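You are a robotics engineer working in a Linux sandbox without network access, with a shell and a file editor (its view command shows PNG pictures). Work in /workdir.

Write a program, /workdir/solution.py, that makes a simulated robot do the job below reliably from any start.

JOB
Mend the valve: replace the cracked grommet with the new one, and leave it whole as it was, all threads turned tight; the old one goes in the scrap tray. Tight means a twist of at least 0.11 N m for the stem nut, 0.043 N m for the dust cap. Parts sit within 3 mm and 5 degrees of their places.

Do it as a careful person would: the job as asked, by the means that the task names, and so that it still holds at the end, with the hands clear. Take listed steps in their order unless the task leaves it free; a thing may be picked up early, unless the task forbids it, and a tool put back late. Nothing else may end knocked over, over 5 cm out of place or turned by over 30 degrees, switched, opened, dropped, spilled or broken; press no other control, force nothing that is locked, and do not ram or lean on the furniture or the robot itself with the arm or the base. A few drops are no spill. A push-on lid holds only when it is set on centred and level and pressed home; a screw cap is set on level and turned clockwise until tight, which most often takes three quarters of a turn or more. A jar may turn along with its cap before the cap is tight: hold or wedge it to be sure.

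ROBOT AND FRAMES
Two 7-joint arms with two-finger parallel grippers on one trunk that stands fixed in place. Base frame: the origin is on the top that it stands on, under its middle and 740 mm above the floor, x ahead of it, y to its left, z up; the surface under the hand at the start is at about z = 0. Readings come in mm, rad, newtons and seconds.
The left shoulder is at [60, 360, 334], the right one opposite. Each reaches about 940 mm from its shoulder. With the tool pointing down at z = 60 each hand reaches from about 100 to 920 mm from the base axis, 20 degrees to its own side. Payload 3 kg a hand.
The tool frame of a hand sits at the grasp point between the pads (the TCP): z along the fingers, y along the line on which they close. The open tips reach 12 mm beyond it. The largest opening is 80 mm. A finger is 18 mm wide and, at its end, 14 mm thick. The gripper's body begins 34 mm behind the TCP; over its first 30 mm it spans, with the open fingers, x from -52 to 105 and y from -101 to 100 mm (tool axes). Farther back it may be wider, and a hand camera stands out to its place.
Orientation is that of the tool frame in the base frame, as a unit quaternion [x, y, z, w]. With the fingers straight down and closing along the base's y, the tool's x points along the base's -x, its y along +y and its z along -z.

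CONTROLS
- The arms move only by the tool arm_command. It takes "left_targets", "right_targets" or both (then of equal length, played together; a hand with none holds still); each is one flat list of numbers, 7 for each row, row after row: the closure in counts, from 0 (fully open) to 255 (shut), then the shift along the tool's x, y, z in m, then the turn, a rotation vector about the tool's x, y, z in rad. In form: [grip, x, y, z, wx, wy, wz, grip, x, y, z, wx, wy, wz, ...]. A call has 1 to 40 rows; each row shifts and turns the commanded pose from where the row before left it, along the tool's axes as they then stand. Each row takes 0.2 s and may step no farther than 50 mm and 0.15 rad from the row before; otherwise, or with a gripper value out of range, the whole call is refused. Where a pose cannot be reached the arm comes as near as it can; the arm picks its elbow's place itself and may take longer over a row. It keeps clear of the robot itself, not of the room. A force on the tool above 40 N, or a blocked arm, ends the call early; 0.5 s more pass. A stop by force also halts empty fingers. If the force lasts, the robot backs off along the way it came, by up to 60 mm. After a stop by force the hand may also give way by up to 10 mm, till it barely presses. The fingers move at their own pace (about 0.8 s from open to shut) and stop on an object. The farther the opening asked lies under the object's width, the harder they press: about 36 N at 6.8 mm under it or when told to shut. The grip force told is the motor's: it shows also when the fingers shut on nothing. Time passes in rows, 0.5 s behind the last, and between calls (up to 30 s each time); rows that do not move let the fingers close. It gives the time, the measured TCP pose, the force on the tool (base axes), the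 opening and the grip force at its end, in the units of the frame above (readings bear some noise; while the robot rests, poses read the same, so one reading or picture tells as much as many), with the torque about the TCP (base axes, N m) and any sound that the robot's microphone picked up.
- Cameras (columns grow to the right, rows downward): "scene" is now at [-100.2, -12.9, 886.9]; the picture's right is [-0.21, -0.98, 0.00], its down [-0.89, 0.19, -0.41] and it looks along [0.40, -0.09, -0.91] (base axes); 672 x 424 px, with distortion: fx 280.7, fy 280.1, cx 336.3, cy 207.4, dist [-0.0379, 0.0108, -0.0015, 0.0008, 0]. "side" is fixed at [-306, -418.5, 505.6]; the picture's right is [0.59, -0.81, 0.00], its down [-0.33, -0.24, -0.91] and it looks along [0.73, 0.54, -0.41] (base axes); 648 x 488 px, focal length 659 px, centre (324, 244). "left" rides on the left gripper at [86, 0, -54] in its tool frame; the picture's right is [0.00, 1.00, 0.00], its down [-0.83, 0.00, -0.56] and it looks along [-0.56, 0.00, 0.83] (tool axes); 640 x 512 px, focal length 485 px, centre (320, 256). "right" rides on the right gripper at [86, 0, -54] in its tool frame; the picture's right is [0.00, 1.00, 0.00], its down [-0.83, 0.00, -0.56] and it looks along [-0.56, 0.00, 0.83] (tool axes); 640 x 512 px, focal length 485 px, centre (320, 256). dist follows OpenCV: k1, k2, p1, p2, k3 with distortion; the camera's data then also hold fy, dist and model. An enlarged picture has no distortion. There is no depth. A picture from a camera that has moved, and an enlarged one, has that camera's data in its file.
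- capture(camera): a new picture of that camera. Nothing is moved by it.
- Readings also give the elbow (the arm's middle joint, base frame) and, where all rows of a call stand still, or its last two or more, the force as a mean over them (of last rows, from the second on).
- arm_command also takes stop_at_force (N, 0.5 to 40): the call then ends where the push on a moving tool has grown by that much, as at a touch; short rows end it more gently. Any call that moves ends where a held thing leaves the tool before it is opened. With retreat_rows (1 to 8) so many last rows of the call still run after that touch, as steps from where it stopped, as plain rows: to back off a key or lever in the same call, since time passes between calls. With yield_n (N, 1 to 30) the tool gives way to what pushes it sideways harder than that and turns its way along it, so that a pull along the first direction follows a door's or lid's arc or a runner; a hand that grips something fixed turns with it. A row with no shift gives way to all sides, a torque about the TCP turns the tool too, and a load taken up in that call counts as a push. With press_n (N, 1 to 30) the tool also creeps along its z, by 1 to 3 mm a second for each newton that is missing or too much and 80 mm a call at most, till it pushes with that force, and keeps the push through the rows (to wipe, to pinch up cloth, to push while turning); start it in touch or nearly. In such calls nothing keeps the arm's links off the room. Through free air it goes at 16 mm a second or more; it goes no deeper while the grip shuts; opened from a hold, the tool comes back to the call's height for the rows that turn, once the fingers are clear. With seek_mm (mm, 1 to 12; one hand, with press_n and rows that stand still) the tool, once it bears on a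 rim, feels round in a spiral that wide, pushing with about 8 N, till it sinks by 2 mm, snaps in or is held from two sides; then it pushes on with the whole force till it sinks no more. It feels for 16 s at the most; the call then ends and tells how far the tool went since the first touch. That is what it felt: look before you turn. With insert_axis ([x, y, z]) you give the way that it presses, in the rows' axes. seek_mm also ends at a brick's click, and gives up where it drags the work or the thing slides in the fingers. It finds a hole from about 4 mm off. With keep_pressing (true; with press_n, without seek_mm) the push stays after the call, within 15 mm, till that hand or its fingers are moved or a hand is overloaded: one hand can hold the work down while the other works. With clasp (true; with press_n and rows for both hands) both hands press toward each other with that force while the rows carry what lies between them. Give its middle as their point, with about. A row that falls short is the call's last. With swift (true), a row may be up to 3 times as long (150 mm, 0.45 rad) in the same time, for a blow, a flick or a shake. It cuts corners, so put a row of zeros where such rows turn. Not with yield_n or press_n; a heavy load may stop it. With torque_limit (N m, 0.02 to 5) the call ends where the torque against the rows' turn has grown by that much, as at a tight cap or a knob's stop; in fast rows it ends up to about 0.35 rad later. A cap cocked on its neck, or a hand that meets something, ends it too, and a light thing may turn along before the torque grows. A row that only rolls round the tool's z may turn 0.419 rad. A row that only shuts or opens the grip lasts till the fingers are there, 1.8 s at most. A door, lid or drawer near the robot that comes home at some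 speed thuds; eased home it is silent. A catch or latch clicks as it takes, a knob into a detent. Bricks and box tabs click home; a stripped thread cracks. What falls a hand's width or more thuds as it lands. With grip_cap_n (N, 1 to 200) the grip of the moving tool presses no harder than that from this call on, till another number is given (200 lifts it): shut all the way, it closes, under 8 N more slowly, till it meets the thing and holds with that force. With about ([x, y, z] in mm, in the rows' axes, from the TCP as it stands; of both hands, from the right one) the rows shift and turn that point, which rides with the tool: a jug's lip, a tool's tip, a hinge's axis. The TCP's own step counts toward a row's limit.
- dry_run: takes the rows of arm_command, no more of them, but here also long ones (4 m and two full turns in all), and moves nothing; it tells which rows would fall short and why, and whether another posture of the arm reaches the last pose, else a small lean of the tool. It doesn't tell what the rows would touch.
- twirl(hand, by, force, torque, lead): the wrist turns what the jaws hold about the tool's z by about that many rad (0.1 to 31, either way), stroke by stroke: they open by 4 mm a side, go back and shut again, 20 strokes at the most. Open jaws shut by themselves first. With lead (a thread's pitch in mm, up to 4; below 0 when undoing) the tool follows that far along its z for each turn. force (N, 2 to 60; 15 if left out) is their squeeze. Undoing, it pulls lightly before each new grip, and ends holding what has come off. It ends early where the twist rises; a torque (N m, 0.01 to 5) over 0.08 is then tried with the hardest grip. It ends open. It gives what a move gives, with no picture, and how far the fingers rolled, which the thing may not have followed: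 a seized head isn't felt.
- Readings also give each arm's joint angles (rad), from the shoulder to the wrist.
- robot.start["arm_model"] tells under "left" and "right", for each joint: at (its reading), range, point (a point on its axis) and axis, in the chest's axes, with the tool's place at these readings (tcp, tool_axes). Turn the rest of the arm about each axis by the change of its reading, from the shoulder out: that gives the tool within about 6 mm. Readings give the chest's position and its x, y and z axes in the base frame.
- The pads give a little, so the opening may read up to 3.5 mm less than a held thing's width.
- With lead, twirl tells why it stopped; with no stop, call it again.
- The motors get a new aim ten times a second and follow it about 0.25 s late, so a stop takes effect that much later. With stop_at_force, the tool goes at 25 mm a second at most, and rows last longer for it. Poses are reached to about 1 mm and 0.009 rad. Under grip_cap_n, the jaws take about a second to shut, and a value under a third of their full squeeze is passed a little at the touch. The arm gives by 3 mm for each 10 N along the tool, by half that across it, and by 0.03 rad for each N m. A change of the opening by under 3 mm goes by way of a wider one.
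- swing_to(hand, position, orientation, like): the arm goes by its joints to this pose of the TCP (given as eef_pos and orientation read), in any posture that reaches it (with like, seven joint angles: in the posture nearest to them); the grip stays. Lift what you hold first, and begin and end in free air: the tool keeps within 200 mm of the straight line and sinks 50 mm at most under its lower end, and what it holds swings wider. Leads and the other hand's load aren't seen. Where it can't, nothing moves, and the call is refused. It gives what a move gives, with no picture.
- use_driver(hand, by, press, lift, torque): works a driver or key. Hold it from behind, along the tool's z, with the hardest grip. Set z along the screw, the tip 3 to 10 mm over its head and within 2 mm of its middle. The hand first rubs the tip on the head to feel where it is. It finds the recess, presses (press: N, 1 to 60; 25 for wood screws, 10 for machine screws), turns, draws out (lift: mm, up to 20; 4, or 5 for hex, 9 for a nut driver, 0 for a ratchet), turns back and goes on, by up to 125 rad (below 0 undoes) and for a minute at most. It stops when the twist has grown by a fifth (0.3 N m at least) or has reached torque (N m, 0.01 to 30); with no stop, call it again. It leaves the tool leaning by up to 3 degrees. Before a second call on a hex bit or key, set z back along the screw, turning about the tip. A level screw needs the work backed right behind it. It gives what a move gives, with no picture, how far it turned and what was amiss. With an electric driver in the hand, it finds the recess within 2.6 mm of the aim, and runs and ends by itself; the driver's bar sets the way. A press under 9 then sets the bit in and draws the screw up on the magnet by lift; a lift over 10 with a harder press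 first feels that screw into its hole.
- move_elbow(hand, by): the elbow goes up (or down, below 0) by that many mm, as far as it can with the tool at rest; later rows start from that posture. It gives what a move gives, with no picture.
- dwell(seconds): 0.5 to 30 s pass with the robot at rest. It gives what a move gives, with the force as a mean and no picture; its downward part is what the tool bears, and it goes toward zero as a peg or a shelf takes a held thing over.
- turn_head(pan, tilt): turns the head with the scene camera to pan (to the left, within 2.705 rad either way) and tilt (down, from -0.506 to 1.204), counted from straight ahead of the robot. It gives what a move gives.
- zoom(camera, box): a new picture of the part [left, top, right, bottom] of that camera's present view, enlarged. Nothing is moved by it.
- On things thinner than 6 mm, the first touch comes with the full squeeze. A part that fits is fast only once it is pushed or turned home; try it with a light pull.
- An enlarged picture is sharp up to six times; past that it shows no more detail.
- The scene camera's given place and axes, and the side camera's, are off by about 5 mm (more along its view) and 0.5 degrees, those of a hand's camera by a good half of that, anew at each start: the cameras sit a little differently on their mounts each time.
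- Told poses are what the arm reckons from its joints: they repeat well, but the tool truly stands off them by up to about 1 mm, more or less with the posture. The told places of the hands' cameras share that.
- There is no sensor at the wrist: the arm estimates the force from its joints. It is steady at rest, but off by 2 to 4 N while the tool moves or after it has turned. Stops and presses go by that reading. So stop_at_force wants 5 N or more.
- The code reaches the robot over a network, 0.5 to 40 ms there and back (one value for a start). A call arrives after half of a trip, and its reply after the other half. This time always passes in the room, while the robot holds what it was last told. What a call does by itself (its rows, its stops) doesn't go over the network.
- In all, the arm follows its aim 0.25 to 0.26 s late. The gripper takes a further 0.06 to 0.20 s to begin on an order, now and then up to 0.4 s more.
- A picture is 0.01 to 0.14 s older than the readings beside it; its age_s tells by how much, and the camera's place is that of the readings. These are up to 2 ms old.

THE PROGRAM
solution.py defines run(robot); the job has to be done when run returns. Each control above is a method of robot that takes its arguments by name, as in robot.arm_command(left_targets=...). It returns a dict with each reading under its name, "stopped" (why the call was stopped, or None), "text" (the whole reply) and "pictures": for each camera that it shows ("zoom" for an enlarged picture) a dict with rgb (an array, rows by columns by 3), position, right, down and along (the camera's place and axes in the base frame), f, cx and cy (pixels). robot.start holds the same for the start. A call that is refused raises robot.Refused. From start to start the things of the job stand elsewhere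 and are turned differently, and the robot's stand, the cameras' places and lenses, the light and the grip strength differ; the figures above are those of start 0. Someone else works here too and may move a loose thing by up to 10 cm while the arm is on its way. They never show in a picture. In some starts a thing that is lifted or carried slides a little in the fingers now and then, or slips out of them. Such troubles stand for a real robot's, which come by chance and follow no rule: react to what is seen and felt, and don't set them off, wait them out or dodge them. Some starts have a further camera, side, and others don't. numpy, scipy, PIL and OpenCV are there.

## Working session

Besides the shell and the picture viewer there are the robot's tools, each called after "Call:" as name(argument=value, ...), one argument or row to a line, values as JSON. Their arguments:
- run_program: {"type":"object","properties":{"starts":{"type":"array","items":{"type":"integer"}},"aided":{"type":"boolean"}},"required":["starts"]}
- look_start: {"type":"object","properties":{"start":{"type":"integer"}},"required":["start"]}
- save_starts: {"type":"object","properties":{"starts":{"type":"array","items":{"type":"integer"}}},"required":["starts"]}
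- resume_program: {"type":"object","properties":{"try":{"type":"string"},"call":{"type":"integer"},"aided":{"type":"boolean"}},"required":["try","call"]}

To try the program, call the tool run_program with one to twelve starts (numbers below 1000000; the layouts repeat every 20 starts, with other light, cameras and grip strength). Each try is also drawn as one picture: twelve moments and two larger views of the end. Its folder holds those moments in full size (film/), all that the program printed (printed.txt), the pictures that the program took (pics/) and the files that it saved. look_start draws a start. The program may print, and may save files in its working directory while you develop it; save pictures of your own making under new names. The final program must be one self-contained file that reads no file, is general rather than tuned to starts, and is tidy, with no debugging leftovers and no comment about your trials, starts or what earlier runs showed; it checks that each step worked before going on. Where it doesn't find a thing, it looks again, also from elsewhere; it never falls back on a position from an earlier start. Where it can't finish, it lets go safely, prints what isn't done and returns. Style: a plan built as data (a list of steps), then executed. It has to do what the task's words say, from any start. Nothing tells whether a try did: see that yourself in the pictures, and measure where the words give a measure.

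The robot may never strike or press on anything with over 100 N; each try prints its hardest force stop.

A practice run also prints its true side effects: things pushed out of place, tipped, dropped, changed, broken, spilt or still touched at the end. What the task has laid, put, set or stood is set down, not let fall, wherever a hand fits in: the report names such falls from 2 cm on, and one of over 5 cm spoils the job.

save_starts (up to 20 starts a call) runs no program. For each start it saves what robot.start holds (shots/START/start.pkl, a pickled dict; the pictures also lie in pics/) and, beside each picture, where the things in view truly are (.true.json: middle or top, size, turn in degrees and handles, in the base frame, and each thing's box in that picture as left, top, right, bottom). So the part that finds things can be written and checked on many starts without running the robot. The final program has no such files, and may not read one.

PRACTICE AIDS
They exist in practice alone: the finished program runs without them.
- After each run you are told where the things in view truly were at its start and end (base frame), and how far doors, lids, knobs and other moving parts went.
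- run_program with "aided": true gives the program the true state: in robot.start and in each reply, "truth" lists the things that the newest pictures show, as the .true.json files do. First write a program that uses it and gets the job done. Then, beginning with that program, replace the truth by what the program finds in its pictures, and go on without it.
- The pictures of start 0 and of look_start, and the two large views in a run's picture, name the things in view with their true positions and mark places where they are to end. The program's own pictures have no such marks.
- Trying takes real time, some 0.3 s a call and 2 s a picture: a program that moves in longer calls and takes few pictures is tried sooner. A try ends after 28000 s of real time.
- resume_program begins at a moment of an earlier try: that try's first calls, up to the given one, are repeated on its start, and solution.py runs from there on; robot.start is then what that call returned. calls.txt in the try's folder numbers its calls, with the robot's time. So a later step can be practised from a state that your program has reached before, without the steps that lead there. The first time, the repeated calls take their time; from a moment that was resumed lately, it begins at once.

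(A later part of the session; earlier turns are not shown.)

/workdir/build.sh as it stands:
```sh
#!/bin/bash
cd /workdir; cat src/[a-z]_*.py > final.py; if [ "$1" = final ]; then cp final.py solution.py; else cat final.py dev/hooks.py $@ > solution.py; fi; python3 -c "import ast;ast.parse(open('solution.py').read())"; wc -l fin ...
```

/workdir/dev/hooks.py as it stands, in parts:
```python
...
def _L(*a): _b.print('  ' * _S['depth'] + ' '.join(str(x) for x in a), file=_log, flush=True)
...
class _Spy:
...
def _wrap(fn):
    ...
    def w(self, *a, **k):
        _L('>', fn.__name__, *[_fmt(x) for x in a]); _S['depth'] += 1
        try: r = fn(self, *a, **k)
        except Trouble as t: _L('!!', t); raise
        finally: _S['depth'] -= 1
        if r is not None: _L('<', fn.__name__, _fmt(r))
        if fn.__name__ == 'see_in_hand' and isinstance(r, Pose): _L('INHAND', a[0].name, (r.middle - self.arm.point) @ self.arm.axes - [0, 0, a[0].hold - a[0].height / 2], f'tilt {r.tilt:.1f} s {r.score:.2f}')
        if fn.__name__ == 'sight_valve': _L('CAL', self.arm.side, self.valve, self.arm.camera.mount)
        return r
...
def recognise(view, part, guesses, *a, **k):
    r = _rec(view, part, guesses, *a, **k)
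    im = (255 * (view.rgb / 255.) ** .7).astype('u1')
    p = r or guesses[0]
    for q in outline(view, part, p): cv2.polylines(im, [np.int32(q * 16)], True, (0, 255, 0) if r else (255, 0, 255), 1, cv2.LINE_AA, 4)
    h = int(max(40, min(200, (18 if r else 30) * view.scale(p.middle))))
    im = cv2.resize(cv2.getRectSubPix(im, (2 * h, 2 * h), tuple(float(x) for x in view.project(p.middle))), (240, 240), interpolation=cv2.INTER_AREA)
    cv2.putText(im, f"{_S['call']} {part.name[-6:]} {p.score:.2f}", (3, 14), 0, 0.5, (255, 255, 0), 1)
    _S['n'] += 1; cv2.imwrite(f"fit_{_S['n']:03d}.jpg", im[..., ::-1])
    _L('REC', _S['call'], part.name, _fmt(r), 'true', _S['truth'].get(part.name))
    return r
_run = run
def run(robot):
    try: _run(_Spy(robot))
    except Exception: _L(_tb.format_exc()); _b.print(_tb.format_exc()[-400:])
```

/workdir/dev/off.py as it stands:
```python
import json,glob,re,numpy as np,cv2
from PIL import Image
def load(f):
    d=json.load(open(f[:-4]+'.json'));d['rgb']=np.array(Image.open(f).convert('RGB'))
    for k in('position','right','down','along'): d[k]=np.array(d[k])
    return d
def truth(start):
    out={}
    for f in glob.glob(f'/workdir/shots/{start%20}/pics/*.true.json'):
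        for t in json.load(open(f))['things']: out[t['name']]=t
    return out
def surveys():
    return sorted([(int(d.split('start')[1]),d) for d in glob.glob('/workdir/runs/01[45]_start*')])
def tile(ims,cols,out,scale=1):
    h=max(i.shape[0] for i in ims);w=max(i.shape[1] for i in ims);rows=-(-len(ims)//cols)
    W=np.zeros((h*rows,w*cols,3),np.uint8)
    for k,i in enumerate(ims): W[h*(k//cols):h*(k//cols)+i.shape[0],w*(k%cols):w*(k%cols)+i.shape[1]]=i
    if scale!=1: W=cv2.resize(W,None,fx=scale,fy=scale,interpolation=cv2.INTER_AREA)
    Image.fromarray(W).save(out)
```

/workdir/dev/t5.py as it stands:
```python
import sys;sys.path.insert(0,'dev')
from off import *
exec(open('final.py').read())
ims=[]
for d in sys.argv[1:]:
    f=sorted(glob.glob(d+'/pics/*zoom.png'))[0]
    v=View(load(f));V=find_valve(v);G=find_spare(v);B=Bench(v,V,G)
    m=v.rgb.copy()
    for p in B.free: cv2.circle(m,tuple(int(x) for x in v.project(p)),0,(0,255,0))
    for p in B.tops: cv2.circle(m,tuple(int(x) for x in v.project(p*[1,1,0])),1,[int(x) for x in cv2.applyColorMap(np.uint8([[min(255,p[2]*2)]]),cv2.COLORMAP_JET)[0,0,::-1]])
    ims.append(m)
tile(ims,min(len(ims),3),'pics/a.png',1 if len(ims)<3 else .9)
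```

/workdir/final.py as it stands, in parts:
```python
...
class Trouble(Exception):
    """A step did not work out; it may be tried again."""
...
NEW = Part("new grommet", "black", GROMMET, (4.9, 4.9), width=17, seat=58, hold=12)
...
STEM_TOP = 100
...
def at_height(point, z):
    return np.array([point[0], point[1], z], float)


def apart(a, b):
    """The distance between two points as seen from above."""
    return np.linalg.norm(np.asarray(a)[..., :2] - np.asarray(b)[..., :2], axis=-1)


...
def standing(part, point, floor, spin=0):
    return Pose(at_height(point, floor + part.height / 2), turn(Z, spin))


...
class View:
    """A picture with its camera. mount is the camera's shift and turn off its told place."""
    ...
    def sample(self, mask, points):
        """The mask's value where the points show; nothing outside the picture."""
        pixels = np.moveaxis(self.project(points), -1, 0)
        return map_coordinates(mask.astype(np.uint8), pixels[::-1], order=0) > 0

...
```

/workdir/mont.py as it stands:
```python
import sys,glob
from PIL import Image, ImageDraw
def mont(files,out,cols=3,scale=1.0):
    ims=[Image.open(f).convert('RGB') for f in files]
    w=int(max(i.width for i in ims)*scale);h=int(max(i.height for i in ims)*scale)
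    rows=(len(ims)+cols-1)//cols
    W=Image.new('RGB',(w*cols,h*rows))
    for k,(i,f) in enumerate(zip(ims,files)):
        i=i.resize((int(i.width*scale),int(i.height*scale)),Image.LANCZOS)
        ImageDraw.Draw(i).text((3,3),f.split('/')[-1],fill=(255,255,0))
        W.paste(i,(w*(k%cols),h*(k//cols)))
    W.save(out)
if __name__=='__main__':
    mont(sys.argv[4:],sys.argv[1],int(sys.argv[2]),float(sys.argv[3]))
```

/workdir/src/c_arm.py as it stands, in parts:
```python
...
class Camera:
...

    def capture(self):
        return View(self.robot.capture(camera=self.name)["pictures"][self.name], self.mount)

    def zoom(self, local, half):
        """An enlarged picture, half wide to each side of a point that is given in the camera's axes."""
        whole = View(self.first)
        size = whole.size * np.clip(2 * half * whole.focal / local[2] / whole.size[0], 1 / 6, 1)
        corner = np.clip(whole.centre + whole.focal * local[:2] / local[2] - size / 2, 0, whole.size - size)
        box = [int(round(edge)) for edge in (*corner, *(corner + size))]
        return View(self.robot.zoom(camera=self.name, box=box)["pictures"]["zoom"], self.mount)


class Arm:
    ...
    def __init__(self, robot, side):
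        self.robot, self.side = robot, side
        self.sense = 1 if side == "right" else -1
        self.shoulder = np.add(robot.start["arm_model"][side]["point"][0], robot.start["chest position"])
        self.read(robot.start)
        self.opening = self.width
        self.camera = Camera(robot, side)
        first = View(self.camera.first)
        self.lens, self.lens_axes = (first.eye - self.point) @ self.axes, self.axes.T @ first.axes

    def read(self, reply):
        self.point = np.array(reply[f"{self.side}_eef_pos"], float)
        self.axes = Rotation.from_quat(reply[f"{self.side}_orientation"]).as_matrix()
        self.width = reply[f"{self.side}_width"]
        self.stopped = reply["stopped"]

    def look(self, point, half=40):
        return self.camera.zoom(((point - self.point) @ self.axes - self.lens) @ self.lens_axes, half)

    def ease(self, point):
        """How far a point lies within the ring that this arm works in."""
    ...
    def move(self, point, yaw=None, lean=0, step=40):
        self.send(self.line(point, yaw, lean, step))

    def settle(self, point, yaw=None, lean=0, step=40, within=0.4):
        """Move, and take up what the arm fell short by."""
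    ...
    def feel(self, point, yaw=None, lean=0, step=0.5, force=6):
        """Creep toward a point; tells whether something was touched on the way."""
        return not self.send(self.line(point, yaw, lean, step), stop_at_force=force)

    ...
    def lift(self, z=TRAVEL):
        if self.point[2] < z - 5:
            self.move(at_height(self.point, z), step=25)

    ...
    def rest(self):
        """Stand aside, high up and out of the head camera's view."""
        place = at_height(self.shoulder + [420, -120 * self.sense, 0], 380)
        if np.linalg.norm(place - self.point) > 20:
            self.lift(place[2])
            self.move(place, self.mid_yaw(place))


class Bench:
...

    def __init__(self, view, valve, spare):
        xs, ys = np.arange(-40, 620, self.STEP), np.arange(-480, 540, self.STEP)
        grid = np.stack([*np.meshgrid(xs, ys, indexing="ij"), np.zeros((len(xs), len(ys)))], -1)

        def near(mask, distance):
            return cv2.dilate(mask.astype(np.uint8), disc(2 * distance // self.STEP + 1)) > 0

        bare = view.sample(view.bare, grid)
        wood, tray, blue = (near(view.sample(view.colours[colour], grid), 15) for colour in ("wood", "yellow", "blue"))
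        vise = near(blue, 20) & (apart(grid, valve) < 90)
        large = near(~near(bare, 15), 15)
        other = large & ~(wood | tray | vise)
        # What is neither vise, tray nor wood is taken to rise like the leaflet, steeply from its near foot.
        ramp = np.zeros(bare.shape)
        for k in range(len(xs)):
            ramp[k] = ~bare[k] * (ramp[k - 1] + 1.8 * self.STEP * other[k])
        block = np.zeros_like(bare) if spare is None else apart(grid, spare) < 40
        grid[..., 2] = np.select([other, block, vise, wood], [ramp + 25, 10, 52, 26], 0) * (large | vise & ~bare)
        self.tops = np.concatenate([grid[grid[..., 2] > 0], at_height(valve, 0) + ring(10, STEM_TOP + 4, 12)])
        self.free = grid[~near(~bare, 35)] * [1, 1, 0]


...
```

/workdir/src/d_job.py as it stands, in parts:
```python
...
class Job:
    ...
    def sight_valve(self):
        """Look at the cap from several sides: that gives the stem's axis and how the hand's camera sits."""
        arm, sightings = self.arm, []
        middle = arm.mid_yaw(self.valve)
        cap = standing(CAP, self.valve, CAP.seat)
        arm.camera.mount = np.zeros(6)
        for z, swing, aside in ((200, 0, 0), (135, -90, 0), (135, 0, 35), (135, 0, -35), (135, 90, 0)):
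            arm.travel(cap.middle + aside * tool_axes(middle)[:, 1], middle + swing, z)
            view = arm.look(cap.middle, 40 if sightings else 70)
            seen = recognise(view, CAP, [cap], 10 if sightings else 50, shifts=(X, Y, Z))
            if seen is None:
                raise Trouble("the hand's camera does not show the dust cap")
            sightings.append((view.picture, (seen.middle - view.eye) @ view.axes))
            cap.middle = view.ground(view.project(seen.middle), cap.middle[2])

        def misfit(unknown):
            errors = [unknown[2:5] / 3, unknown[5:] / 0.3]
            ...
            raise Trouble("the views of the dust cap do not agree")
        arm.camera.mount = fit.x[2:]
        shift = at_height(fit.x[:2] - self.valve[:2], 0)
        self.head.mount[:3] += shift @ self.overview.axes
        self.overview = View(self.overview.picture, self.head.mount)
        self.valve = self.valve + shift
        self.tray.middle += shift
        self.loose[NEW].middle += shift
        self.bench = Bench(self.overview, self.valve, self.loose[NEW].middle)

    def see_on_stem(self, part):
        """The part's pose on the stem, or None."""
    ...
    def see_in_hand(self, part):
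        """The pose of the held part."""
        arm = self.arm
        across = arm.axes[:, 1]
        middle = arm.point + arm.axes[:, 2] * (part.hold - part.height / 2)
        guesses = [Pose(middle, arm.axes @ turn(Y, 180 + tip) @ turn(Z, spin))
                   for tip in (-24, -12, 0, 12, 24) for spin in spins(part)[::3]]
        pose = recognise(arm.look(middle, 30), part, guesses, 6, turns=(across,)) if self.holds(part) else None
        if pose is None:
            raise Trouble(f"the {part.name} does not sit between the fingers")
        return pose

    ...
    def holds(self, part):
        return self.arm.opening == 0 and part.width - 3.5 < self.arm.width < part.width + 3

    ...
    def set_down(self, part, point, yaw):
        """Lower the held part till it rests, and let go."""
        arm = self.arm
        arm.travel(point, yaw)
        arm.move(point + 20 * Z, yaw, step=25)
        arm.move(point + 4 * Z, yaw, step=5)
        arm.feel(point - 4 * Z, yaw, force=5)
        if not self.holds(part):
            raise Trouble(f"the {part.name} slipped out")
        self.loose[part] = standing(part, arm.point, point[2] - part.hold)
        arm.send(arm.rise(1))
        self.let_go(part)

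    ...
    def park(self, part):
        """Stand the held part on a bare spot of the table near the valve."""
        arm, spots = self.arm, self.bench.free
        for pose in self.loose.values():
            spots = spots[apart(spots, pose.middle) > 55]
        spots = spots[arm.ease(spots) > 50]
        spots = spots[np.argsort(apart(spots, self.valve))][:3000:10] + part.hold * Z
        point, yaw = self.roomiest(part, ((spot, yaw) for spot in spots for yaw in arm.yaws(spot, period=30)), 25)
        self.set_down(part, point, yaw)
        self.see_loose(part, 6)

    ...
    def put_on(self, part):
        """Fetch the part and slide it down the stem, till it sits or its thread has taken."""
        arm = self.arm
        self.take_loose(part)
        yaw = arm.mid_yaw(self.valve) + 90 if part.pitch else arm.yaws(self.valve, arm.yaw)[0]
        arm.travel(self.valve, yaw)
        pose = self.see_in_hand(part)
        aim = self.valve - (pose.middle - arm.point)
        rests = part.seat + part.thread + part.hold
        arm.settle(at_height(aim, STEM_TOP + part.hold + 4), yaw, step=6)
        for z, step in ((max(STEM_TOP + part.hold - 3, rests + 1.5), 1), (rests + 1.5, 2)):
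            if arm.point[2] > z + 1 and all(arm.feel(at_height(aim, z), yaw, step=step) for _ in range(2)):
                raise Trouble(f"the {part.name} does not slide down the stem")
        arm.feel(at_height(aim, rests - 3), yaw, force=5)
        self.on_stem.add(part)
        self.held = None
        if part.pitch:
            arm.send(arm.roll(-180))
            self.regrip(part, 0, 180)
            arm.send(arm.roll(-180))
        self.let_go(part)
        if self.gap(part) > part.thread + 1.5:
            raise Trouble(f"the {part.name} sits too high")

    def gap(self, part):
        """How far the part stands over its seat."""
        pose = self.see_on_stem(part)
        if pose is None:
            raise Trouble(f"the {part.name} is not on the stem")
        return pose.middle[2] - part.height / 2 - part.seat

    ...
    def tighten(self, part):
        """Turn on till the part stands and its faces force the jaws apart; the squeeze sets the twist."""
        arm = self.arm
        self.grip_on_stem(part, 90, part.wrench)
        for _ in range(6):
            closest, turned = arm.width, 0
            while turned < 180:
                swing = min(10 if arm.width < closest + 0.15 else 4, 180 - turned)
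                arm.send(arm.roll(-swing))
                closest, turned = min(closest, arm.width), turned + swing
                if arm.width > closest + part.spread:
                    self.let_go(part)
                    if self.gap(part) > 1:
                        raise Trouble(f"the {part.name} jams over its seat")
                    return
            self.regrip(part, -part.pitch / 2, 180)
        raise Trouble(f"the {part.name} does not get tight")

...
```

```bash
cd /workdir && cat > ed.py <<'E'
def ed(f,*pairs):
    s=open(f).read()
    for a,b in zip(pairs[::2],pairs[1::2]):
        assert s.count(a)==1,(f,s.count(a),a)
        s=s.replace(a,b)
    open(f,'w').write(s)
E
python3 - <<'E'
from ed import ed
ed('src/c_arm.py',
'''    def capture(self):
        return View(self.robot.capture(camera=self.name)["pictures"][self.name], self.mount)
''','''    def view(self, picture):
        return View(picture, self.mount)

    def capture(self):
        return self.view(self.robot.capture(camera=self.name)["pictures"][self.name])
''',
'''        return View(self.robot.zoom(camera=self.name, box=box)["pictures"]["zoom"], self.mount)
''','''        return self.view(self.robot.zoom(camera=self.name, box=box)["pictures"]["zoom"])


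class HandCamera(Camera):
    """Its place is reckoned from the tool's pose, so that what it finds and where the hand goes agree."""

    def __init__(self, arm):
        super().__init__(arm.robot, arm.side)
        first = View(self.first)
        self.arm, self.eye, self.axes = arm, (first.eye - arm.point) @ arm.axes, arm.axes.T @ first.axes

    def view(self, picture):
        right, down, along = (self.arm.axes @ self.axes).T
        position = self.arm.point + self.arm.axes @ self.eye
        return super().view(dict(picture, position=position, right=right, down=down, along=along))

    def look(self, point, half=40):
        return self.zoom(((point - self.arm.point) @ self.arm.axes - self.eye) @ self.axes, half)
''',
'''        self.camera = Camera(robot, side)
        first = View(self.camera.first)
        self.lens, self.lens_axes = (first.eye - self.point) @ self.axes, self.axes.T @ first.axes
''','''        self.camera = HandCamera(self)
''',
'''    def look(self, point, half=40):
        return self.camera.zoom(((point - self.point) @ self.axes - self.lens) @ self.lens_axes, half)

''','',
'def __init__(self, view, valve, spare):','def __init__(self, view, valve, spare, shoulders):',
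'''        bare = view.sample(view.bare, grid)
''','''        robot = np.any([apart(grid, shoulder) < 110 for shoulder in shoulders], 0)
        bare = view.sample(view.bare, grid) & ~robot
''',
'np.select([other, block, vise, wood], [ramp + 25, 10, 52, 26], 0)','np.select([robot, other, block, vise, wood], [400, ramp + 25, 10, 52, 26], 0)')
s=open('src/d_job.py').read().replace('arm.look(','arm.camera.look(');open('src/d_job.py','w').write(s)
ed('src/d_job.py',
'self.loose[NEW].middle)\n\n    def see_on','self.loose[NEW].middle, [each.shoulder for each in self.arms])\n\n    def see_on',
'''guesses, 6, turns=(across,)) if self.holds(part) else None
        if pose is None:
            raise Trouble(f"the {part.name} does not sit between the fingers")
''','''guesses, 6, (X, Y, Z), (across,)) if self.holds(part) else None
        if pose is None:
            raise Trouble(f"the {part.name} does not sit between the fingers")
        # Only its size tells how far off it is; that is weighed against the middle of the pads, where it was gripped.
        ray = pose.middle - view.eye
        pose.middle -= 0.7 * ray * ((pose.middle - middle) @ arm.axes[:, 0]) / (ray @ arm.axes[:, 0])
''',
'        pose = recognise(arm.camera.look(middle, 30), part,','        view = arm.camera.look(middle, 30)\n        pose = recognise(view, part,',
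'period=30)), 25)','period=30)), 14)',
'''        aim = self.valve - (pose.middle - arm.point)
        rests = part.seat + part.thread + part.hold
        arm.settle(at_height(aim, STEM_TOP + part.hold + 4), yaw, step=6)
        for z, step in ((max(STEM_TOP + part.hold - 3, rests + 1.5), 1), (rests + 1.5, 2)):
            if arm.point[2] > z + 1 and all(arm.feel(at_height(aim, z), yaw, step=step) for _ in range(2)):
''','''        aim = self.valve - (pose.middle - arm.point)
        hold = arm.point[2] - pose.middle[2] + part.height / 2
        rests = part.seat + part.thread + hold
        arm.settle(at_height(aim, STEM_TOP + hold + 4), yaw, step=6, within=0.6)
        for z, step in ((max(STEM_TOP + hold - 3, rests + 2.5), 1), (rests + 2.5, 2)):
            if arm.point[2] > z + 1 and all(arm.feel(at_height(aim, z), yaw, step=step) for _ in range(3)):
''',
'''        arm.move(point + 20 * Z, yaw, step=25)
        arm.move(point + 4 * Z, yaw, step=5)
''','''        arm.move(point + 25 * Z, yaw, step=25)
        floor = point[2] - part.hold
        point = at_height(point, floor + arm.point[2] - self.see_in_hand(part).middle[2] + part.height / 2)
        arm.move(point + 4 * Z, yaw, step=6)
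''','standing(part, arm.point, point[2] - part.hold)','standing(part, arm.point, floor)',
'if self.gap(part) > 1:','if self.gap(part) > 1.5:')
ed('dev/hooks.py',
"    _L('REC',","    if _S.get('job'): _a = _S['job'].arm; import pickle; pickle.dump(dict(picture={k: v for k, v in view.picture.items() if k != 'rgb'}, jpg=cv2.imencode('.jpg', view.rgb, [1, 97])[1], mount=_a.camera.mount, point=_a.point, axes=_a.axes, width=_a.width, opening=_a.opening, part=part.name, truth=_S['truth'].get(part.name), valve=_S['job'].valve), open(f\"fit_{_S['n']:03d}.pkl\", 'wb'))\n    _L('REC',",
"        _L('>', fn.__name__","        _S['job'] = self; _L('>', fn.__name__",
"f'tilt {r.tilt:.1f} s {r.score:.2f}')","f'tilt {r.tilt:.1f} s {r.score:.2f}', 'true', (lambda t: t and ((np.array(t[:3]) - self.arm.point) @ self.arm.axes - [0, 0, a[0].hold - a[0].height / 2], t[4]))(_S['truth'].get(a[0].name)))",
"    try: _run(_Spy(robot))\n","    try:\n        _run(_Spy(robot))\n        if _S['job'].arm.point[2] < 300 and _S['job'].arm.width < 5: _S['job'].arm.lift(200); _S['job'].arm.camera.capture(); _S['job'].arm.rest(); _S['job'].head.zoom(Z, 0.48)\n")
E
./build.sh
```

```text
874 final.py
```

Call:
run_program(
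  starts=[1,2,3,4,6,7,8,9,10,11],
  aided=true,
)

```text
start 1: the program ran to its end; ended at 523 s after 344 calls; force stops 0; side effects: none; picture: runs/017_start1/film.png
truly, at the start (base frame, mm): new grommet middle [180.0, 25.0, 20.0], turned -107.0 degrees; seat washer middle [250.0, 150.0, 68.0], turned -90.0 degrees; stem nut middle [250.0, 150.0, 78.0], turned -90.0 degrees; dust cap middle [250.0, 150.0, 97.0], turned -90.0 degrees; cracked grommet middle [250.0, 150.0, 62.0], turned -90.0 degrees; scrap top [270.0, -110.0, 4.0], turned -90.0 degrees; leaflet middle [469.0, 197.0, 133.0], turned -78.0 degrees; peg stand middle [250.0, 350.0, 13.0], turned -90.0 degrees
truly, at the end (base frame, mm): new grommet middle [250.0, 150.0, 62.0], turned -109.0 degrees; seat washer middle [250.0, 150.0, 68.0], turned -117.0 degrees; stem nut middle [250.0, 150.0, 78.0], turned 88.0 degrees; dust cap middle [250.0, 150.0, 97.0], turned -77.0 degrees; cracked grommet middle [270.0, -112.0, 8.0], turned -173.0 degrees; scrap top [270.0, -110.0, 4.0], turned -90.0 degrees; torch middle [560.0, -390.0, 22.0], turned -65.0 degrees; oil can middle [580.0, 701.0, 93.0], turned -70.0 degrees; leaflet middle [469.0, 197.0, 133.0], turned -78.0 degrees

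start 2: the program ran to its end; ended at 199 s after 108 calls; force stops 0; side effects: vr washer is still touched; picture: runs/017_start2/film.png
truly, at the start (base frame, mm): new grommet middle [167.0, 34.0, 20.0], turned -125.0 degrees; seat washer middle [200.0, 150.0, 68.0], turned -90.0 degrees; stem nut middle [200.0, 150.0, 78.0], turned -90.0 degrees; dust cap middle [200.0, 150.0, 97.0], turned -90.0 degrees; cracked grommet middle [200.0, 150.0, 62.0], turned -90.0 degrees; scrap top [220.0, -110.0, 4.0], turned -90.0 degrees; leaflet middle [429.0, 261.0, 133.0], turned -90.0 degrees; oil can middle [530.0, 701.0, 93.0], turned -70.0 degrees; scrap tray middle [220.0, -110.0, 14.0], turned -90.0 degrees; peg stand middle [200.0, 350.0, 13.0], turned -90.0 degrees; round peg block middle [167.0, 34.0, 13.0], turned -125.0 degrees
truly, at the end (base frame, mm): new grommet middle [167.0, 34.0, 20.0], turned -125.0 degrees; seat washer middle [92.0, 168.0, 117.0], turned -98.0 degrees; stem nut middle [315.0, -31.0, 8.0], turned -30.0 degrees; dust cap middle [30.0, 131.0, 7.0], turned -23.0 degrees; cracked grommet middle [200.0, 150.0, 62.0], turned -92.0 degrees; scrap top [220.0, -110.0, 4.0], turned -90.0 degrees; round peg block middle [167.0, 34.0, 13.0], turned -125.0 degrees; peg stand middle [200.0, 350.0, 13.0], turned -90.0 degrees; scrap tray middle [220.0, -110.0, 14.0], turned -90.0 degrees; leaflet middle [429.0, 261.0, 133.0], turned -90.0 degrees; oil can middle [530.0, 701.0, 93.0], turned -70.0 degrees
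not done: park the right arm does not reach [-10. 185. 128.]

start 3: the program ran to its end; ended at 13 s after 12 calls; force stops 0; side effects: none; picture: runs/017_start3/film.png
truly, at the start (base frame, mm): new grommet middle [223.0, -24.0, 20.0], turned -72.0 degrees; seat washer middle [300.0, 100.0, 68.0], turned -90.0 degrees; stem nut middle [300.0, 100.0, 78.0], turned -90.0 degrees; dust cap middle [300.0, 100.0, 97.0], turned -90.0 degrees; cracked grommet middle [300.0, 100.0, 62.0], turned -90.0 degrees; scrap top [342.0, -33.0, 4.0], turned -91.0 degrees; leaflet middle [554.0, 61.0, 133.0], turned -100.0 degrees; torch middle [610.0, -440.0, 22.0], turned -65.0 degrees; oil can middle [630.0, 650.0, 93.0], turned -70.0 degrees; peg stand middle [300.0, 300.0, 13.0], turned -90.0 degrees; scrap tray middle [342.0, -33.0, 14.0], turned -91.0 degrees
truly, at the end (base frame, mm): new grommet middle [223.0, -24.0, 20.0], turned -72.0 degrees; seat washer middle [300.0, 100.0, 68.0], turned -90.0 degrees; stem nut middle [300.0, 100.0, 78.0], turned -90.0 degrees; dust cap middle [300.0, 100.0, 97.0], turned -90.0 degrees; cracked grommet middle [300.0, 100.0, 62.0], turned -90.0 degrees; scrap top [342.0, -33.0, 4.0], turned -91.0 degrees; torch middle [610.0, -440.0, 22.0], turned -65.0 degrees; oil can middle [630.0, 650.0, 93.0], turned -70.0 degrees
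not done: survey the valve, the new grommet or the scrap tray is not to be seen

start 4: the program ran to its end; ended at 229 s after 129 calls; force stops 0; side effects: vr worn is still touched; picture: runs/017_start4/film.png
truly, at the start (base frame, mm): new grommet middle [252.0, -69.0, 20.0], turned -100.0 degrees; seat washer middle [300.0, 100.0, 68.0], turned -90.0 degrees; stem nut middle [300.0, 100.0, 78.0], turned -90.0 degrees; dust cap middle [300.0, 100.0, 97.0], turned -90.0 degrees; cracked grommet middle [300.0, 100.0, 62.0], turned -90.0 degrees; scrap top [356.0, -48.0, 4.0], turned 83.0 degrees; leaflet middle [569.0, 52.0, 133.0], turned -86.0 degrees; oil can middle [630.0, 650.0, 93.0], turned -70.0 degrees
truly, at the end (base frame, mm): new grommet middle [252.0, -69.0, 20.0], turned -100.0 degrees; seat washer middle [275.0, -135.0, 2.0], turned -87.0 degrees; stem nut middle [187.0, -90.0, 8.0], turned 90.0 degrees; dust cap middle [190.0, -26.0, 7.0], turned -113.0 degrees; cracked grommet middle [350.0, -48.0, 120.0], turned -96.0 degrees; scrap top [356.0, -48.0, 4.0], turned 83.0 degrees; scrap tray middle [356.0, -48.0, 14.0], turned 83.0 degrees; round peg block middle [252.0, -69.0, 13.0], turned -100.0 degrees; leaflet middle [569.0, 52.0, 133.0], turned -86.0 degrees; peg stand middle [300.0, 300.0, 13.0], turned -90.0 degrees; torch middle [610.0, -440.0, 22.0], turned -65.0 degrees
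not done: scrap there is no room for the hand with the cracked grommet

start 6: the program ran to its end; ended at 246 s after 129 calls; force stops 0; side effects: vr worn is still touched; picture: runs/017_start6/film.png
truly, at the start (base frame, mm): new grommet middle [320.0, -224.0, 20.0], turned -100.0 degrees; seat washer middle [250.0, 0.0, 68.0], turned -90.0 degrees; stem nut middle [250.0, 0.0, 78.0], turned -90.0 degrees; dust cap middle [250.0, 0.0, 97.0], turned -90.0 degrees; cracked grommet middle [250.0, 0.0, 62.0], turned -90.0 degrees; scrap top [195.0, -226.0, 4.0], turned 4.0 degrees; leaflet middle [420.0, 112.0, 133.0], turned -86.0 degrees; round peg block middle [320.0, -224.0, 13.0], turned -100.0 degrees; torch middle [560.0, -540.0, 22.0], turned -65.0 degrees; scrap tray middle [195.0, -226.0, 14.0], turned 4.0 degrees
truly, at the end (base frame, mm): new grommet middle [320.0, -224.0, 20.0], turned -100.0 degrees; seat washer middle [305.0, -289.0, 2.0], turned -67.0 degrees; stem nut middle [394.0, -225.0, 8.0], turned 90.0 degrees; dust cap middle [105.0, -120.0, 7.0], turned -128.0 degrees; cracked grommet middle [191.0, -224.0, 122.0], turned -65.0 degrees; scrap top [195.0, -226.0, 4.0], turned 4.0 degrees; scrap tray middle [195.0, -226.0, 14.0], turned 4.0 degrees; round peg block middle [320.0, -224.0, 13.0], turned -100.0 degrees; torch middle [560.0, -540.0, 22.0], turned -65.0 degrees; leaflet middle [420.0, 112.0, 133.0], turned -86.0 degrees; peg stand middle [250.0, 200.0, 13.0], turned -90.0 degrees
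not done: scrap there is no room for the hand with the cracked grommet

start 7: the program ran to its end; ended at 554 s after 395 calls; force stops 0; side effects: none; picture: runs/017_start7/film.png
truly, at the start (base frame, mm): new grommet middle [265.0, 75.0, 20.0], turned -77.0 degrees; seat washer middle [300.0, 200.0, 68.0], turned -90.0 degrees; stem nut middle [300.0, 200.0, 78.0], turned -90.0 degrees; dust cap middle [300.0, 200.0, 97.0], turned -90.0 degrees; cracked grommet middle [300.0, 200.0, 62.0], turned -90.0 degrees; scrap top [320.0, -60.0, 4.0], turned -90.0 degrees; leaflet middle [565.0, 219.0, 133.0], turned -83.0 degrees; peg stand middle [300.0, 400.0, 13.0], turned -90.0 degrees; oil can middle [630.0, 750.0, 93.0], turned -70.0 degrees
truly, at the end (base frame, mm): new grommet middle [300.0, 200.0, 62.0], turned -77.0 degrees; seat washer middle [300.0, 200.0, 68.0], turned 5.0 degrees; stem nut middle [300.0, 200.0, 78.0], turned 80.0 degrees; dust cap middle [300.0, 200.0, 97.0], turned 87.0 degrees; cracked grommet middle [336.0, -62.0, 8.0], turned -22.0 degrees; scrap top [320.0, -60.0, 4.0], turned -90.0 degrees; leaflet middle [565.0, 219.0, 133.0], turned -83.0 degrees; torch middle [610.0, -340.0, 22.0], turned -65.0 degrees; peg stand middle [300.0, 400.0, 13.0], turned -90.0 degrees; oil can middle [630.0, 750.0, 93.0], turned -70.0 degrees

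start 8: the program ran to its end; ended at 231 s after 131 calls; force stops 0; side effects: vr worn is still touched; picture: runs/017_start8/film.png
truly, at the start (base frame, mm): new grommet middle [224.0, -5.0, 20.0], turned -105.0 degrees; seat washer middle [300.0, 150.0, 68.0], turned -90.0 degrees; stem nut middle [300.0, 150.0, 78.0], turned -90.0 degrees; dust cap middle [300.0, 150.0, 97.0], turned -90.0 degrees; scrap top [320.0, -110.0, 4.0], turned -90.0 degrees; leaflet middle [532.0, 60.0, 133.0], turned -106.0 degrees; oil can middle [630.0, 700.0, 93.0], turned -70.0 degrees; peg stand middle [300.0, 350.0, 13.0], turned -90.0 degrees; torch middle [610.0, -390.0, 22.0], turned -65.0 degrees
truly, at the end (base frame, mm): new grommet middle [224.0, -5.0, 20.0], turned -105.0 degrees; seat washer middle [141.0, 91.0, 2.0], turned 38.0 degrees; stem nut middle [130.0, 185.0, 8.0], turned 0.0 degrees; dust cap middle [180.0, 145.0, 7.0], turned -112.0 degrees; cracked grommet middle [315.0, -105.0, 120.0], turned -109.0 degrees; scrap top [320.0, -110.0, 4.0], turned -90.0 degrees; scrap tray middle [320.0, -110.0, 14.0], turned -90.0 degrees; round peg block middle [224.0, -5.0, 13.0], turned -105.0 degrees; leaflet middle [532.0, 60.0, 133.0], turned -106.0 degrees; oil can middle [630.0, 700.0, 93.0], turned -70.0 degrees; peg stand middle [300.0, 350.0, 13.0], turned -90.0 degrees; torch middle [610.0, -390.0, 22.0], turned -65.0 degrees
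not done: scrap there is no room for the hand with the cracked grommet

start 9: the program ran to its end; ended at 274 s after 169 calls; force stops 0; side effects: none; picture: runs/017_start9/film.png
truly, at the start (base frame, mm): new grommet middle [200.0, -28.0, 20.0], turned -88.0 degrees; seat washer middle [200.0, 100.0, 68.0], turned -90.0 degrees; stem nut middle [200.0, 100.0, 78.0], turned -90.0 degrees; dust cap middle [200.0, 100.0, 97.0], turned -90.0 degrees; cracked grommet middle [200.0, 100.0, 62.0], turned -90.0 degrees; scrap top [220.0, -160.0, 4.0], turned -90.0 degrees; leaflet middle [397.0, 226.0, 133.0], turned -85.0 degrees; torch middle [510.0, -440.0, 22.0], turned -65.0 degrees; peg stand middle [200.0, 300.0, 13.0], turned -90.0 degrees
truly, at the end (base frame, mm): new grommet middle [200.0, 100.0, 62.0], turned -88.0 degrees; seat washer middle [335.0, -140.0, 2.0], turned -82.0 degrees; stem nut middle [405.0, -80.0, 8.0], turned 0.0 degrees; dust cap middle [340.0, -75.0, 7.0], turned 158.0 degrees; cracked grommet middle [235.0, -156.0, 8.0], turned -25.0 degrees; scrap top [220.0, -160.0, 4.0], turned -90.0 degrees; scrap tray middle [220.0, -160.0, 14.0], turned -90.0 degrees; round peg block middle [200.0, -29.0, 13.0], turned -88.0 degrees; oil can middle [530.0, 651.0, 93.0], turned -70.0 degrees; leaflet middle [412.0, 220.0, 133.0], turned -81.0 degrees
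not done: put_on the right arm does not reach [ 334. -140.   12.]

start 10: the program ran to its end; ended at 172 s after 87 calls; force stops 0; side effects: vr nut is still touched; picture: runs/017_start10/film.png
truly, at the start (base frame, mm): new grommet middle [130.0, -109.0, 20.0], turned -87.0 degrees; seat washer middle [200.0, 50.0, 68.0], turned -90.0 degrees; stem nut middle [200.0, 50.0, 78.0], turned -90.0 degrees; dust cap middle [200.0, 50.0, 97.0], turned -90.0 degrees; cracked grommet middle [200.0, 50.0, 62.0], turned -90.0 degrees; scrap top [220.0, -210.0, 4.0], turned -90.0 degrees; leaflet middle [473.0, 88.0, 133.0], turned -97.0 degrees; torch middle [510.0, -490.0, 22.0], turned -65.0 degrees
truly, at the end (base frame, mm): new grommet middle [130.0, -109.0, 20.0], turned -87.0 degrees; seat washer middle [200.0, 50.0, 68.0], turned -90.0 degrees; stem nut middle [108.0, -175.0, 119.0], turned 2.0 degrees; dust cap middle [355.0, -225.0, 7.0], turned -127.0 degrees; cracked grommet middle [200.0, 50.0, 62.0], turned -90.0 degrees; scrap top [220.0, -210.0, 4.0], turned -90.0 degrees; round peg block middle [130.0, -109.0, 13.0], turned -87.0 degrees; scrap tray middle [220.0, -210.0, 14.0], turned -90.0 degrees; torch middle [510.0, -490.0, 22.0], turned -65.0 degrees; leaflet middle [473.0, 88.0, 133.0], turned -97.0 degrees
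not done: park the left arm does not reach [ 105. -180.  128.]

start 11: the program ran to its end; ended at 277 s after 171 calls; force stops 2, the hardest at 40 N; side effects: none; picture: runs/017_start11/film.png
truly, at the start (base frame, mm): new grommet middle [235.0, 11.0, 20.0], turned -109.0 degrees; seat washer middle [300.0, 100.0, 68.0], turned -90.0 degrees; stem nut middle [300.0, 100.0, 78.0], turned -90.0 degrees; dust cap middle [300.0, 100.0, 97.0], turned -90.0 degrees; cracked grommet middle [300.0, 100.0, 62.0], turned -90.0 degrees; scrap top [271.0, -128.0, 4.0], turned -87.0 degrees; leaflet middle [530.0, 153.0, 133.0], turned -106.0 degrees; torch middle [610.0, -440.0, 22.0], turned -65.0 degrees; oil can middle [630.0, 650.0, 93.0], turned -70.0 degrees
truly, at the end (base frame, mm): new grommet middle [300.0, 100.0, 62.0], turned -109.0 degrees; seat washer middle [166.0, -30.0, 2.0], turned -24.0 degrees; stem nut middle [125.0, 114.0, 8.0], turned 120.0 degrees; dust cap middle [176.0, 139.0, 7.0], turned -113.0 degrees; cracked grommet middle [272.0, -130.0, 8.0], turned -169.0 degrees; scrap top [270.0, -127.0, 4.0], turned -87.0 degrees; round peg block middle [235.0, 11.0, 13.0], turned -109.0 degrees; scrap tray middle [270.0, -127.0, 14.0], turned -87.0 degrees; peg stand middle [300.0, 300.0, 13.0], turned -90.0 degrees; oil can middle [630.0, 650.0, 93.0], turned -70.0 degrees; leaflet middle [530.0, 153.0, 133.0], turned -106.0 degrees
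not done: put_on the arm stopped: stopped in row 1 (right hand): the force on the tool passed its limit at 40 N (the readings are from after the stop); the commanded p
```

```bash
cd /workdir; for s in 1 2 4 6 7 8 9 10 11; do echo "== $s"; grep -E 'CAL|INHAND|< gap' runs/017_start$s/log.txt | sed 's/^ *//;s/array//;s/  */ /g' | cut -c1-120 | sed 's/INHAND //' | paste -sd'|' | sed 's/|< gap//g' | tr '|' '\n'; done; for s in 9 11; do tail -14 runs/017_start$s/log.txt | sed 's/^ *//' | cut -c1-200; done
```

```text
== 1
CAL right [249.58 150.35 96.5 ] [-3.15 0.44 -1.35 -0.13 -0.14 0.16]
dust cap [0.07 0.08 0.8 ] tilt 0.5 s 0.42 true (([ 0.92, -0.63, 0.8 ]), 0)
stem nut [-2.15 0.01 -5.84] tilt 28.8 s 0.32 true (([ 0.07, -0.37, 0.4 ]), 1)
seat washer [-0.29 0.08 -1.08] tilt 0.3 s 0.49 true (([ 0.41, -0.46, -1. ]), 0)
cracked grommet [-0.1 0.07 1.67] tilt 0.1 s 0.37 true (([ 0.02, -0.8 , 1.9 ]), 1)
new grommet [-0.33 0.11 -0.28] tilt 0.8 s 0.43 true (([ 0.23, 0.13, -0.6 ]), 0) -0.03
seat washer [-0.12 0.07 0.02] tilt 0.3 s 0.49 true (([ 0.12, -0.05, -0.4 ]), 0) 0.51
stem nut [0.14 0.07 0.71] tilt 0.3 s 0.46 true (([0.67, 0.13, 0.4 ]), 0) 5.19 5.37 0.76 0.39
dust cap [-0.02 0.08 0.41] tilt 0.7 s 0.44 true (([-0.18, 0.29, 0.4 ]), 1) 1.49 1.98 0.25 0.23
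== 2
CAL right [200.14 150. 96.5 ] [ 1.78 1.33 -1.48 0.65 -0.17 0.09]
dust cap [0.27 0.23 0.7 ] tilt 0.4 s 0.41 true (([ 0.08, -0.02, 0.3 ]), 0)
stem nut [0.3 0.24 0.95] tilt 0.3 s 0.40 true (([ 0.87, -0.46, 0.3 ]), 0)
== 4
CAL left [299.65 100.59 96.5 ] [ 2.75 2.04 -0.75 0.04 -0.25 0.03]
dust cap [-0.01 -0.06 -0.3 ] tilt 0.3 s 0.42 true (([-0.13, 0.71, 0.5 ]), 0)
stem nut [-0.21 0.03 0.02] tilt 0.3 s 0.40 true (([-1.23, -0.37, -0. ]), 0)
seat washer [ 0.04 -0.04 0.53] tilt 0.1 s 0.54 true (([ 0.18, 0.49, -0.1 ]), 0)
== 6
CAL left [250.01 -0.15 96.5 ] [ 0.06 1.65 2.2 0.13 -0.2 0.2 ]
dust cap [ 0.01 -0.1 0.99] tilt 0.4 s 0.41 true (([-0.09, 0.29, 0.7 ]), 0)
stem nut [ 0.19 -0.07 0.54] tilt 0.7 s 0.36 true (([0.03, 0.06, 0.6 ]), 0)
seat washer [-0.12 -0.11 2.62] tilt 1.8 s 0.52 true (([ 0.1 , -0.26, 2.7 ]), 1)
== 7
CAL right [300.46 199.8 96.5 ] [ 1.08 0.32 -1.93 -0.07 -0.05 -0.04]
dust cap [0.22 0.04 1.18] tilt 0.3 s 0.40 true (([0.51, 0.08, 1.2 ]), 0)
stem nut [-0.06 0.08 -0.16] tilt 0.3 s 0.36 true (([-0.47, 0.67, -0.5 ]), 0)
seat washer [-0.51 0.06 0.76] tilt 1.7 s 0.45 true (([-0.32, -0.77, -0.1 ]), 0)
cracked grommet [ 0.03 0.07 -0.24] tilt 0.1 s 0.38 true (([ 0.87, -0.29, -0.9 ]), 0)
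new grommet [-0.38 0.05 -0.76] tilt 0.1 s 0.40 true (([-1.9, 0. , -1.1]), 0) 0.73
seat washer [ 0.05 0.01 -0.02] tilt 0.7 s 0.52 true (([-0.06, -0.52, -0.3 ]), 1) 0.11
stem nut [ 0.05 0.07 -0.44] tilt 0.4 s 0.43 true (([-0.51, -0.72, -0.4 ]), 1) 4.98 4.79 1.17 0.70 -0.05
dust cap [ 0.09 0.06 -0.01] tilt 0.3 s 0.42 true (([-0.28, 0.2 , -0.2 ]), 0) 1.60 1.48 0.66 0.14
== 8
CAL right [300.22 149.93 96.5 ] [-1.44 0.12 -0.86 0.29 -0.41 -0.01]
dust cap [0.02 0.28 0.4 ] tilt 0.2 s 0.48 true (([-0.49, 0.27, 0.4 ]), 0)
stem nut [0.18 0.29 0.15] tilt 0.2 s 0.47 true (([-0.03, 0.51, -0.3 ]), 0)
seat washer [-0.02 0.31 -0.83] tilt 0.7 s 0.54 true (([ 0.28, 0.16, -0.8 ]), 1)
== 9
CAL right [200.1 100.1 96.5] [-0.13 -0.39 -0.51 -0.3 0.11 -0.28]
dust cap [0.12 0.04 0.77] tilt 0.7 s 0.40 true (([-0.6, 0.5, 1.1]), 0)
stem nut [-0.01 0.01 0.63] tilt 0.3 s 0.31 true (([0.3 , 0.24, 0.1 ]), 0)
seat washer [-0.06 0.04 -0.4 ] tilt 0.6 s 0.43 true (([ 0.06, -0.07, -0.6 ]), 1)
cracked grommet [-0.14 0.02 -0.41] tilt 0.8 s 0.39 true (([-0.22, 0.41, -0.5 ]), 1)
new grommet [-0.21 0.06 -0.28] tilt 0.4 s 0.40 true (([-0.52, 0.21, 0.3 ]), 0) 0.49
== 10
CAL left [199.87 50.19 96.5 ] [ 0.21 2.04 -0.7 -0.15 0.12 -0.11]
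dust cap [0.09 0.06 1.74] tilt 0.4 s 0.45 true (([ 0.54, -0.05, 1.6 ]), 0)
== 11
CAL right [299.33 100.82 96.5 ] [-2.24 -0.73 2.73 0.08 0.2 0.1 ]
dust cap [ 0.08 -0.06 0.06] tilt 0.2 s 0.41 true (([-1.22, -0.32, 0.6 ]), 0)
stem nut [-0.15 -0.06 -0.79] tilt 0.3 s 0.38 true (([ 0.22, 1.4 , -0.7 ]), 0)
seat washer [-0.38 -0.02 -0.51] tilt 0.5 s 0.50 true (([ 0.32, -0.24, -0. ]), 0)
cracked grommet [-0.02 0.01 -0.72] tilt 0.5 s 0.32 true (([-0.44, -0.9 , -1. ]), 2)
new grommet [ 0.08 -0.02 0.8 ] tilt 0.3 s 0.37 true (([-0.1 , -1.14, -0.4 ]), 1) -0.89
#163 r t266 n3 [ 334.  -138.7   36.9] [-149.6   -0.2    0.2] w 31.5 ff 0.1 F [1 0 0] T -0.07   
> see_loose seat washer 6
REC 164 seat washer <[ 334.05 -140.28    2.  ] tilt 0.0 spin 0 s 0.60> true (335, -140, 2, -82, 0)
< see_loose <[ 334.05 -140.28    2.  ] tilt 0.0 spin 0 s 0.60>
> close_on seat washer [ 334.05 -140.28   12.  ] 210.49 15
#165 r t267 n1 [ 334.4 -140.1   27.7] [-149.3   -0.    -0.4] w 31.5 ff 0.1 F [ 0 -1  0] T -0.07   
#166 r t268 n3 [ 334.5 -140.    24.3] [-149.3   -0.4    0. ] w 31.5 ff 0.2 F [-1 -1 -1] T -0.05   
#167 r t270 n13 [ 335.  -139.5   20.5] [-149.9   -0.8    0.3] w 31.5 ff 0.0 F [-1  0  1] T -0.07   
#168 r t272 n9 [ 334.9 -138.6   15.9] [-149.9   -0.9    1. ] w 31.5 ff 0.0 F [-2  0  1] T -0.08   
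#169 r t274 n5 [ 334.9 -138.6   15.9] [-149.4   -0.9    1. ] w 31.5 ff 0.2 F [-2  0  0] T -0.05   
!! the right arm does not reach [ 334. -140.   12.]
!! the right arm does not reach [ 334. -140.   12.]
!! the right arm does not reach [ 334. -140.   12.]
PRINT not done: put_on the right arm does not reach [ 334. -140.   12.]
#165 r t272 n3 [164.1 -31.1  36.5] [167.8  -0.1   0.2] w 31.3 ff 0.1 F [-1  0  2] T 0.25   
> see_loose seat washer 6
REC 166 seat washer <[164.79 -30.08   2.  ] tilt 0.0 spin 0 s 0.61> true (166, -30, 2, -24, 0)
< see_loose <[164.79 -30.08   2.  ] tilt 0.0 spin 0 s 0.61>
> close_on seat washer [164.79 -30.08  12.  ] 167.94 15
#167 r t273 n1 [164.6 -30.   27.6] [167.8  -0.1   0.2] w 31.3 ff 0.1 F [ 1 -2  1] T 0.38   
#168 r t274 n3 [165.2 -30.   14.3] [168.3  -0.3  -0.3] w 31.3 ff 0.1 F [0 0 1] T 0.3   
#169 r t275 n3 [164.9 -29.6  12.6] [167.8   0.3  -0. ] w 31.3 ff 0.0 F [ 1 -2  2] T 0.35   
#170 r t276 n1 [165.1 -30.   12.5] [167.9  -0.2   0. ] w 31.5 ff 1.1 F [0 0 4] T 0.28   
#171 r t277 n1 [165.3 -30.7  12.8] [167.9  -0.1   0. ] w 27.5 ff 0.1 F [1 0 2] T 0.31 STOP stopped in row 1 (right hand): the force on the tool passed its limit at 40 N (the readings are from after th
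!! the arm stopped: stopped in row 1 (right hand): the force on the tool passed its limit at 40 N (the readings are from after the stop); the commanded pose is now the measured one
!! the arm stopped: stopped in row 1 (right hand): the force on the tool passed its limit at 40 N (the readings are from after the stop); the commanded pose is now the measured one
!! the arm stopped: stopped in row 1 (right hand): the force on the tool passed its limit at 40 N (the readings are from after the stop); the commanded pose is now the measured one
PRINT not done: put_on the arm stopped: stopped in row 1 (right hand): the force on the tool passed its limit at 40 N (the readings are from after the stop); the commanded pose is now the measured one
```

```bash
cd /workdir && sed -i 's/B=Bench(v,V,G)/B=Bench(v,V,G,[[60,360],[60,-360]]);print(d,V,G,find_tray(v).score)/' dev/t5.py; python3 dev/t5.py runs/017_start{4,6,8,9,10,11}; python3 mont.py pics/b.png 2 0.9 runs/017_start3/pics/*zoom.png; grep -n "leaflet" runs/017_start9/log.txt | sed 's/  */ /g' | cut -c1-220 | sed -n 2,12p
```

```text
runs/017_start4 [304.89853415  94.31299154  96.5       ] None 0.9844600041707356
runs/017_start6 [248.70418585  10.93307183  96.5       ] [ 314.57067816 -208.16210019   20.        ] 1.0041731940375433
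runs/017_start8 [294.7038792  143.01334202  96.5       ] None 0.9722290674845377
runs/017_start9 [202.06042112  95.88011268  96.5       ] None 0.9830176035563151
runs/017_start10 [199.97081582  47.84653977  96.5       ] [ 125.04978129 -109.5609273    20.        ] 1.001652463277181
runs/017_start11 [302.44991058 104.88886767  96.5       ] [232.38330137  15.6447247   20.        ] 0.9994568506876628
109: #86 r t174 n12 [405.3 -79.8 127.1] [90.4 -0.2 0.1] w 14.6 ff 25.8 F [ 0 1 -2] T 0.01 {'stem nut': (405, -79, 119, 0, 0), 'leaflet': (412, 220, 133, -81, 0)}
```

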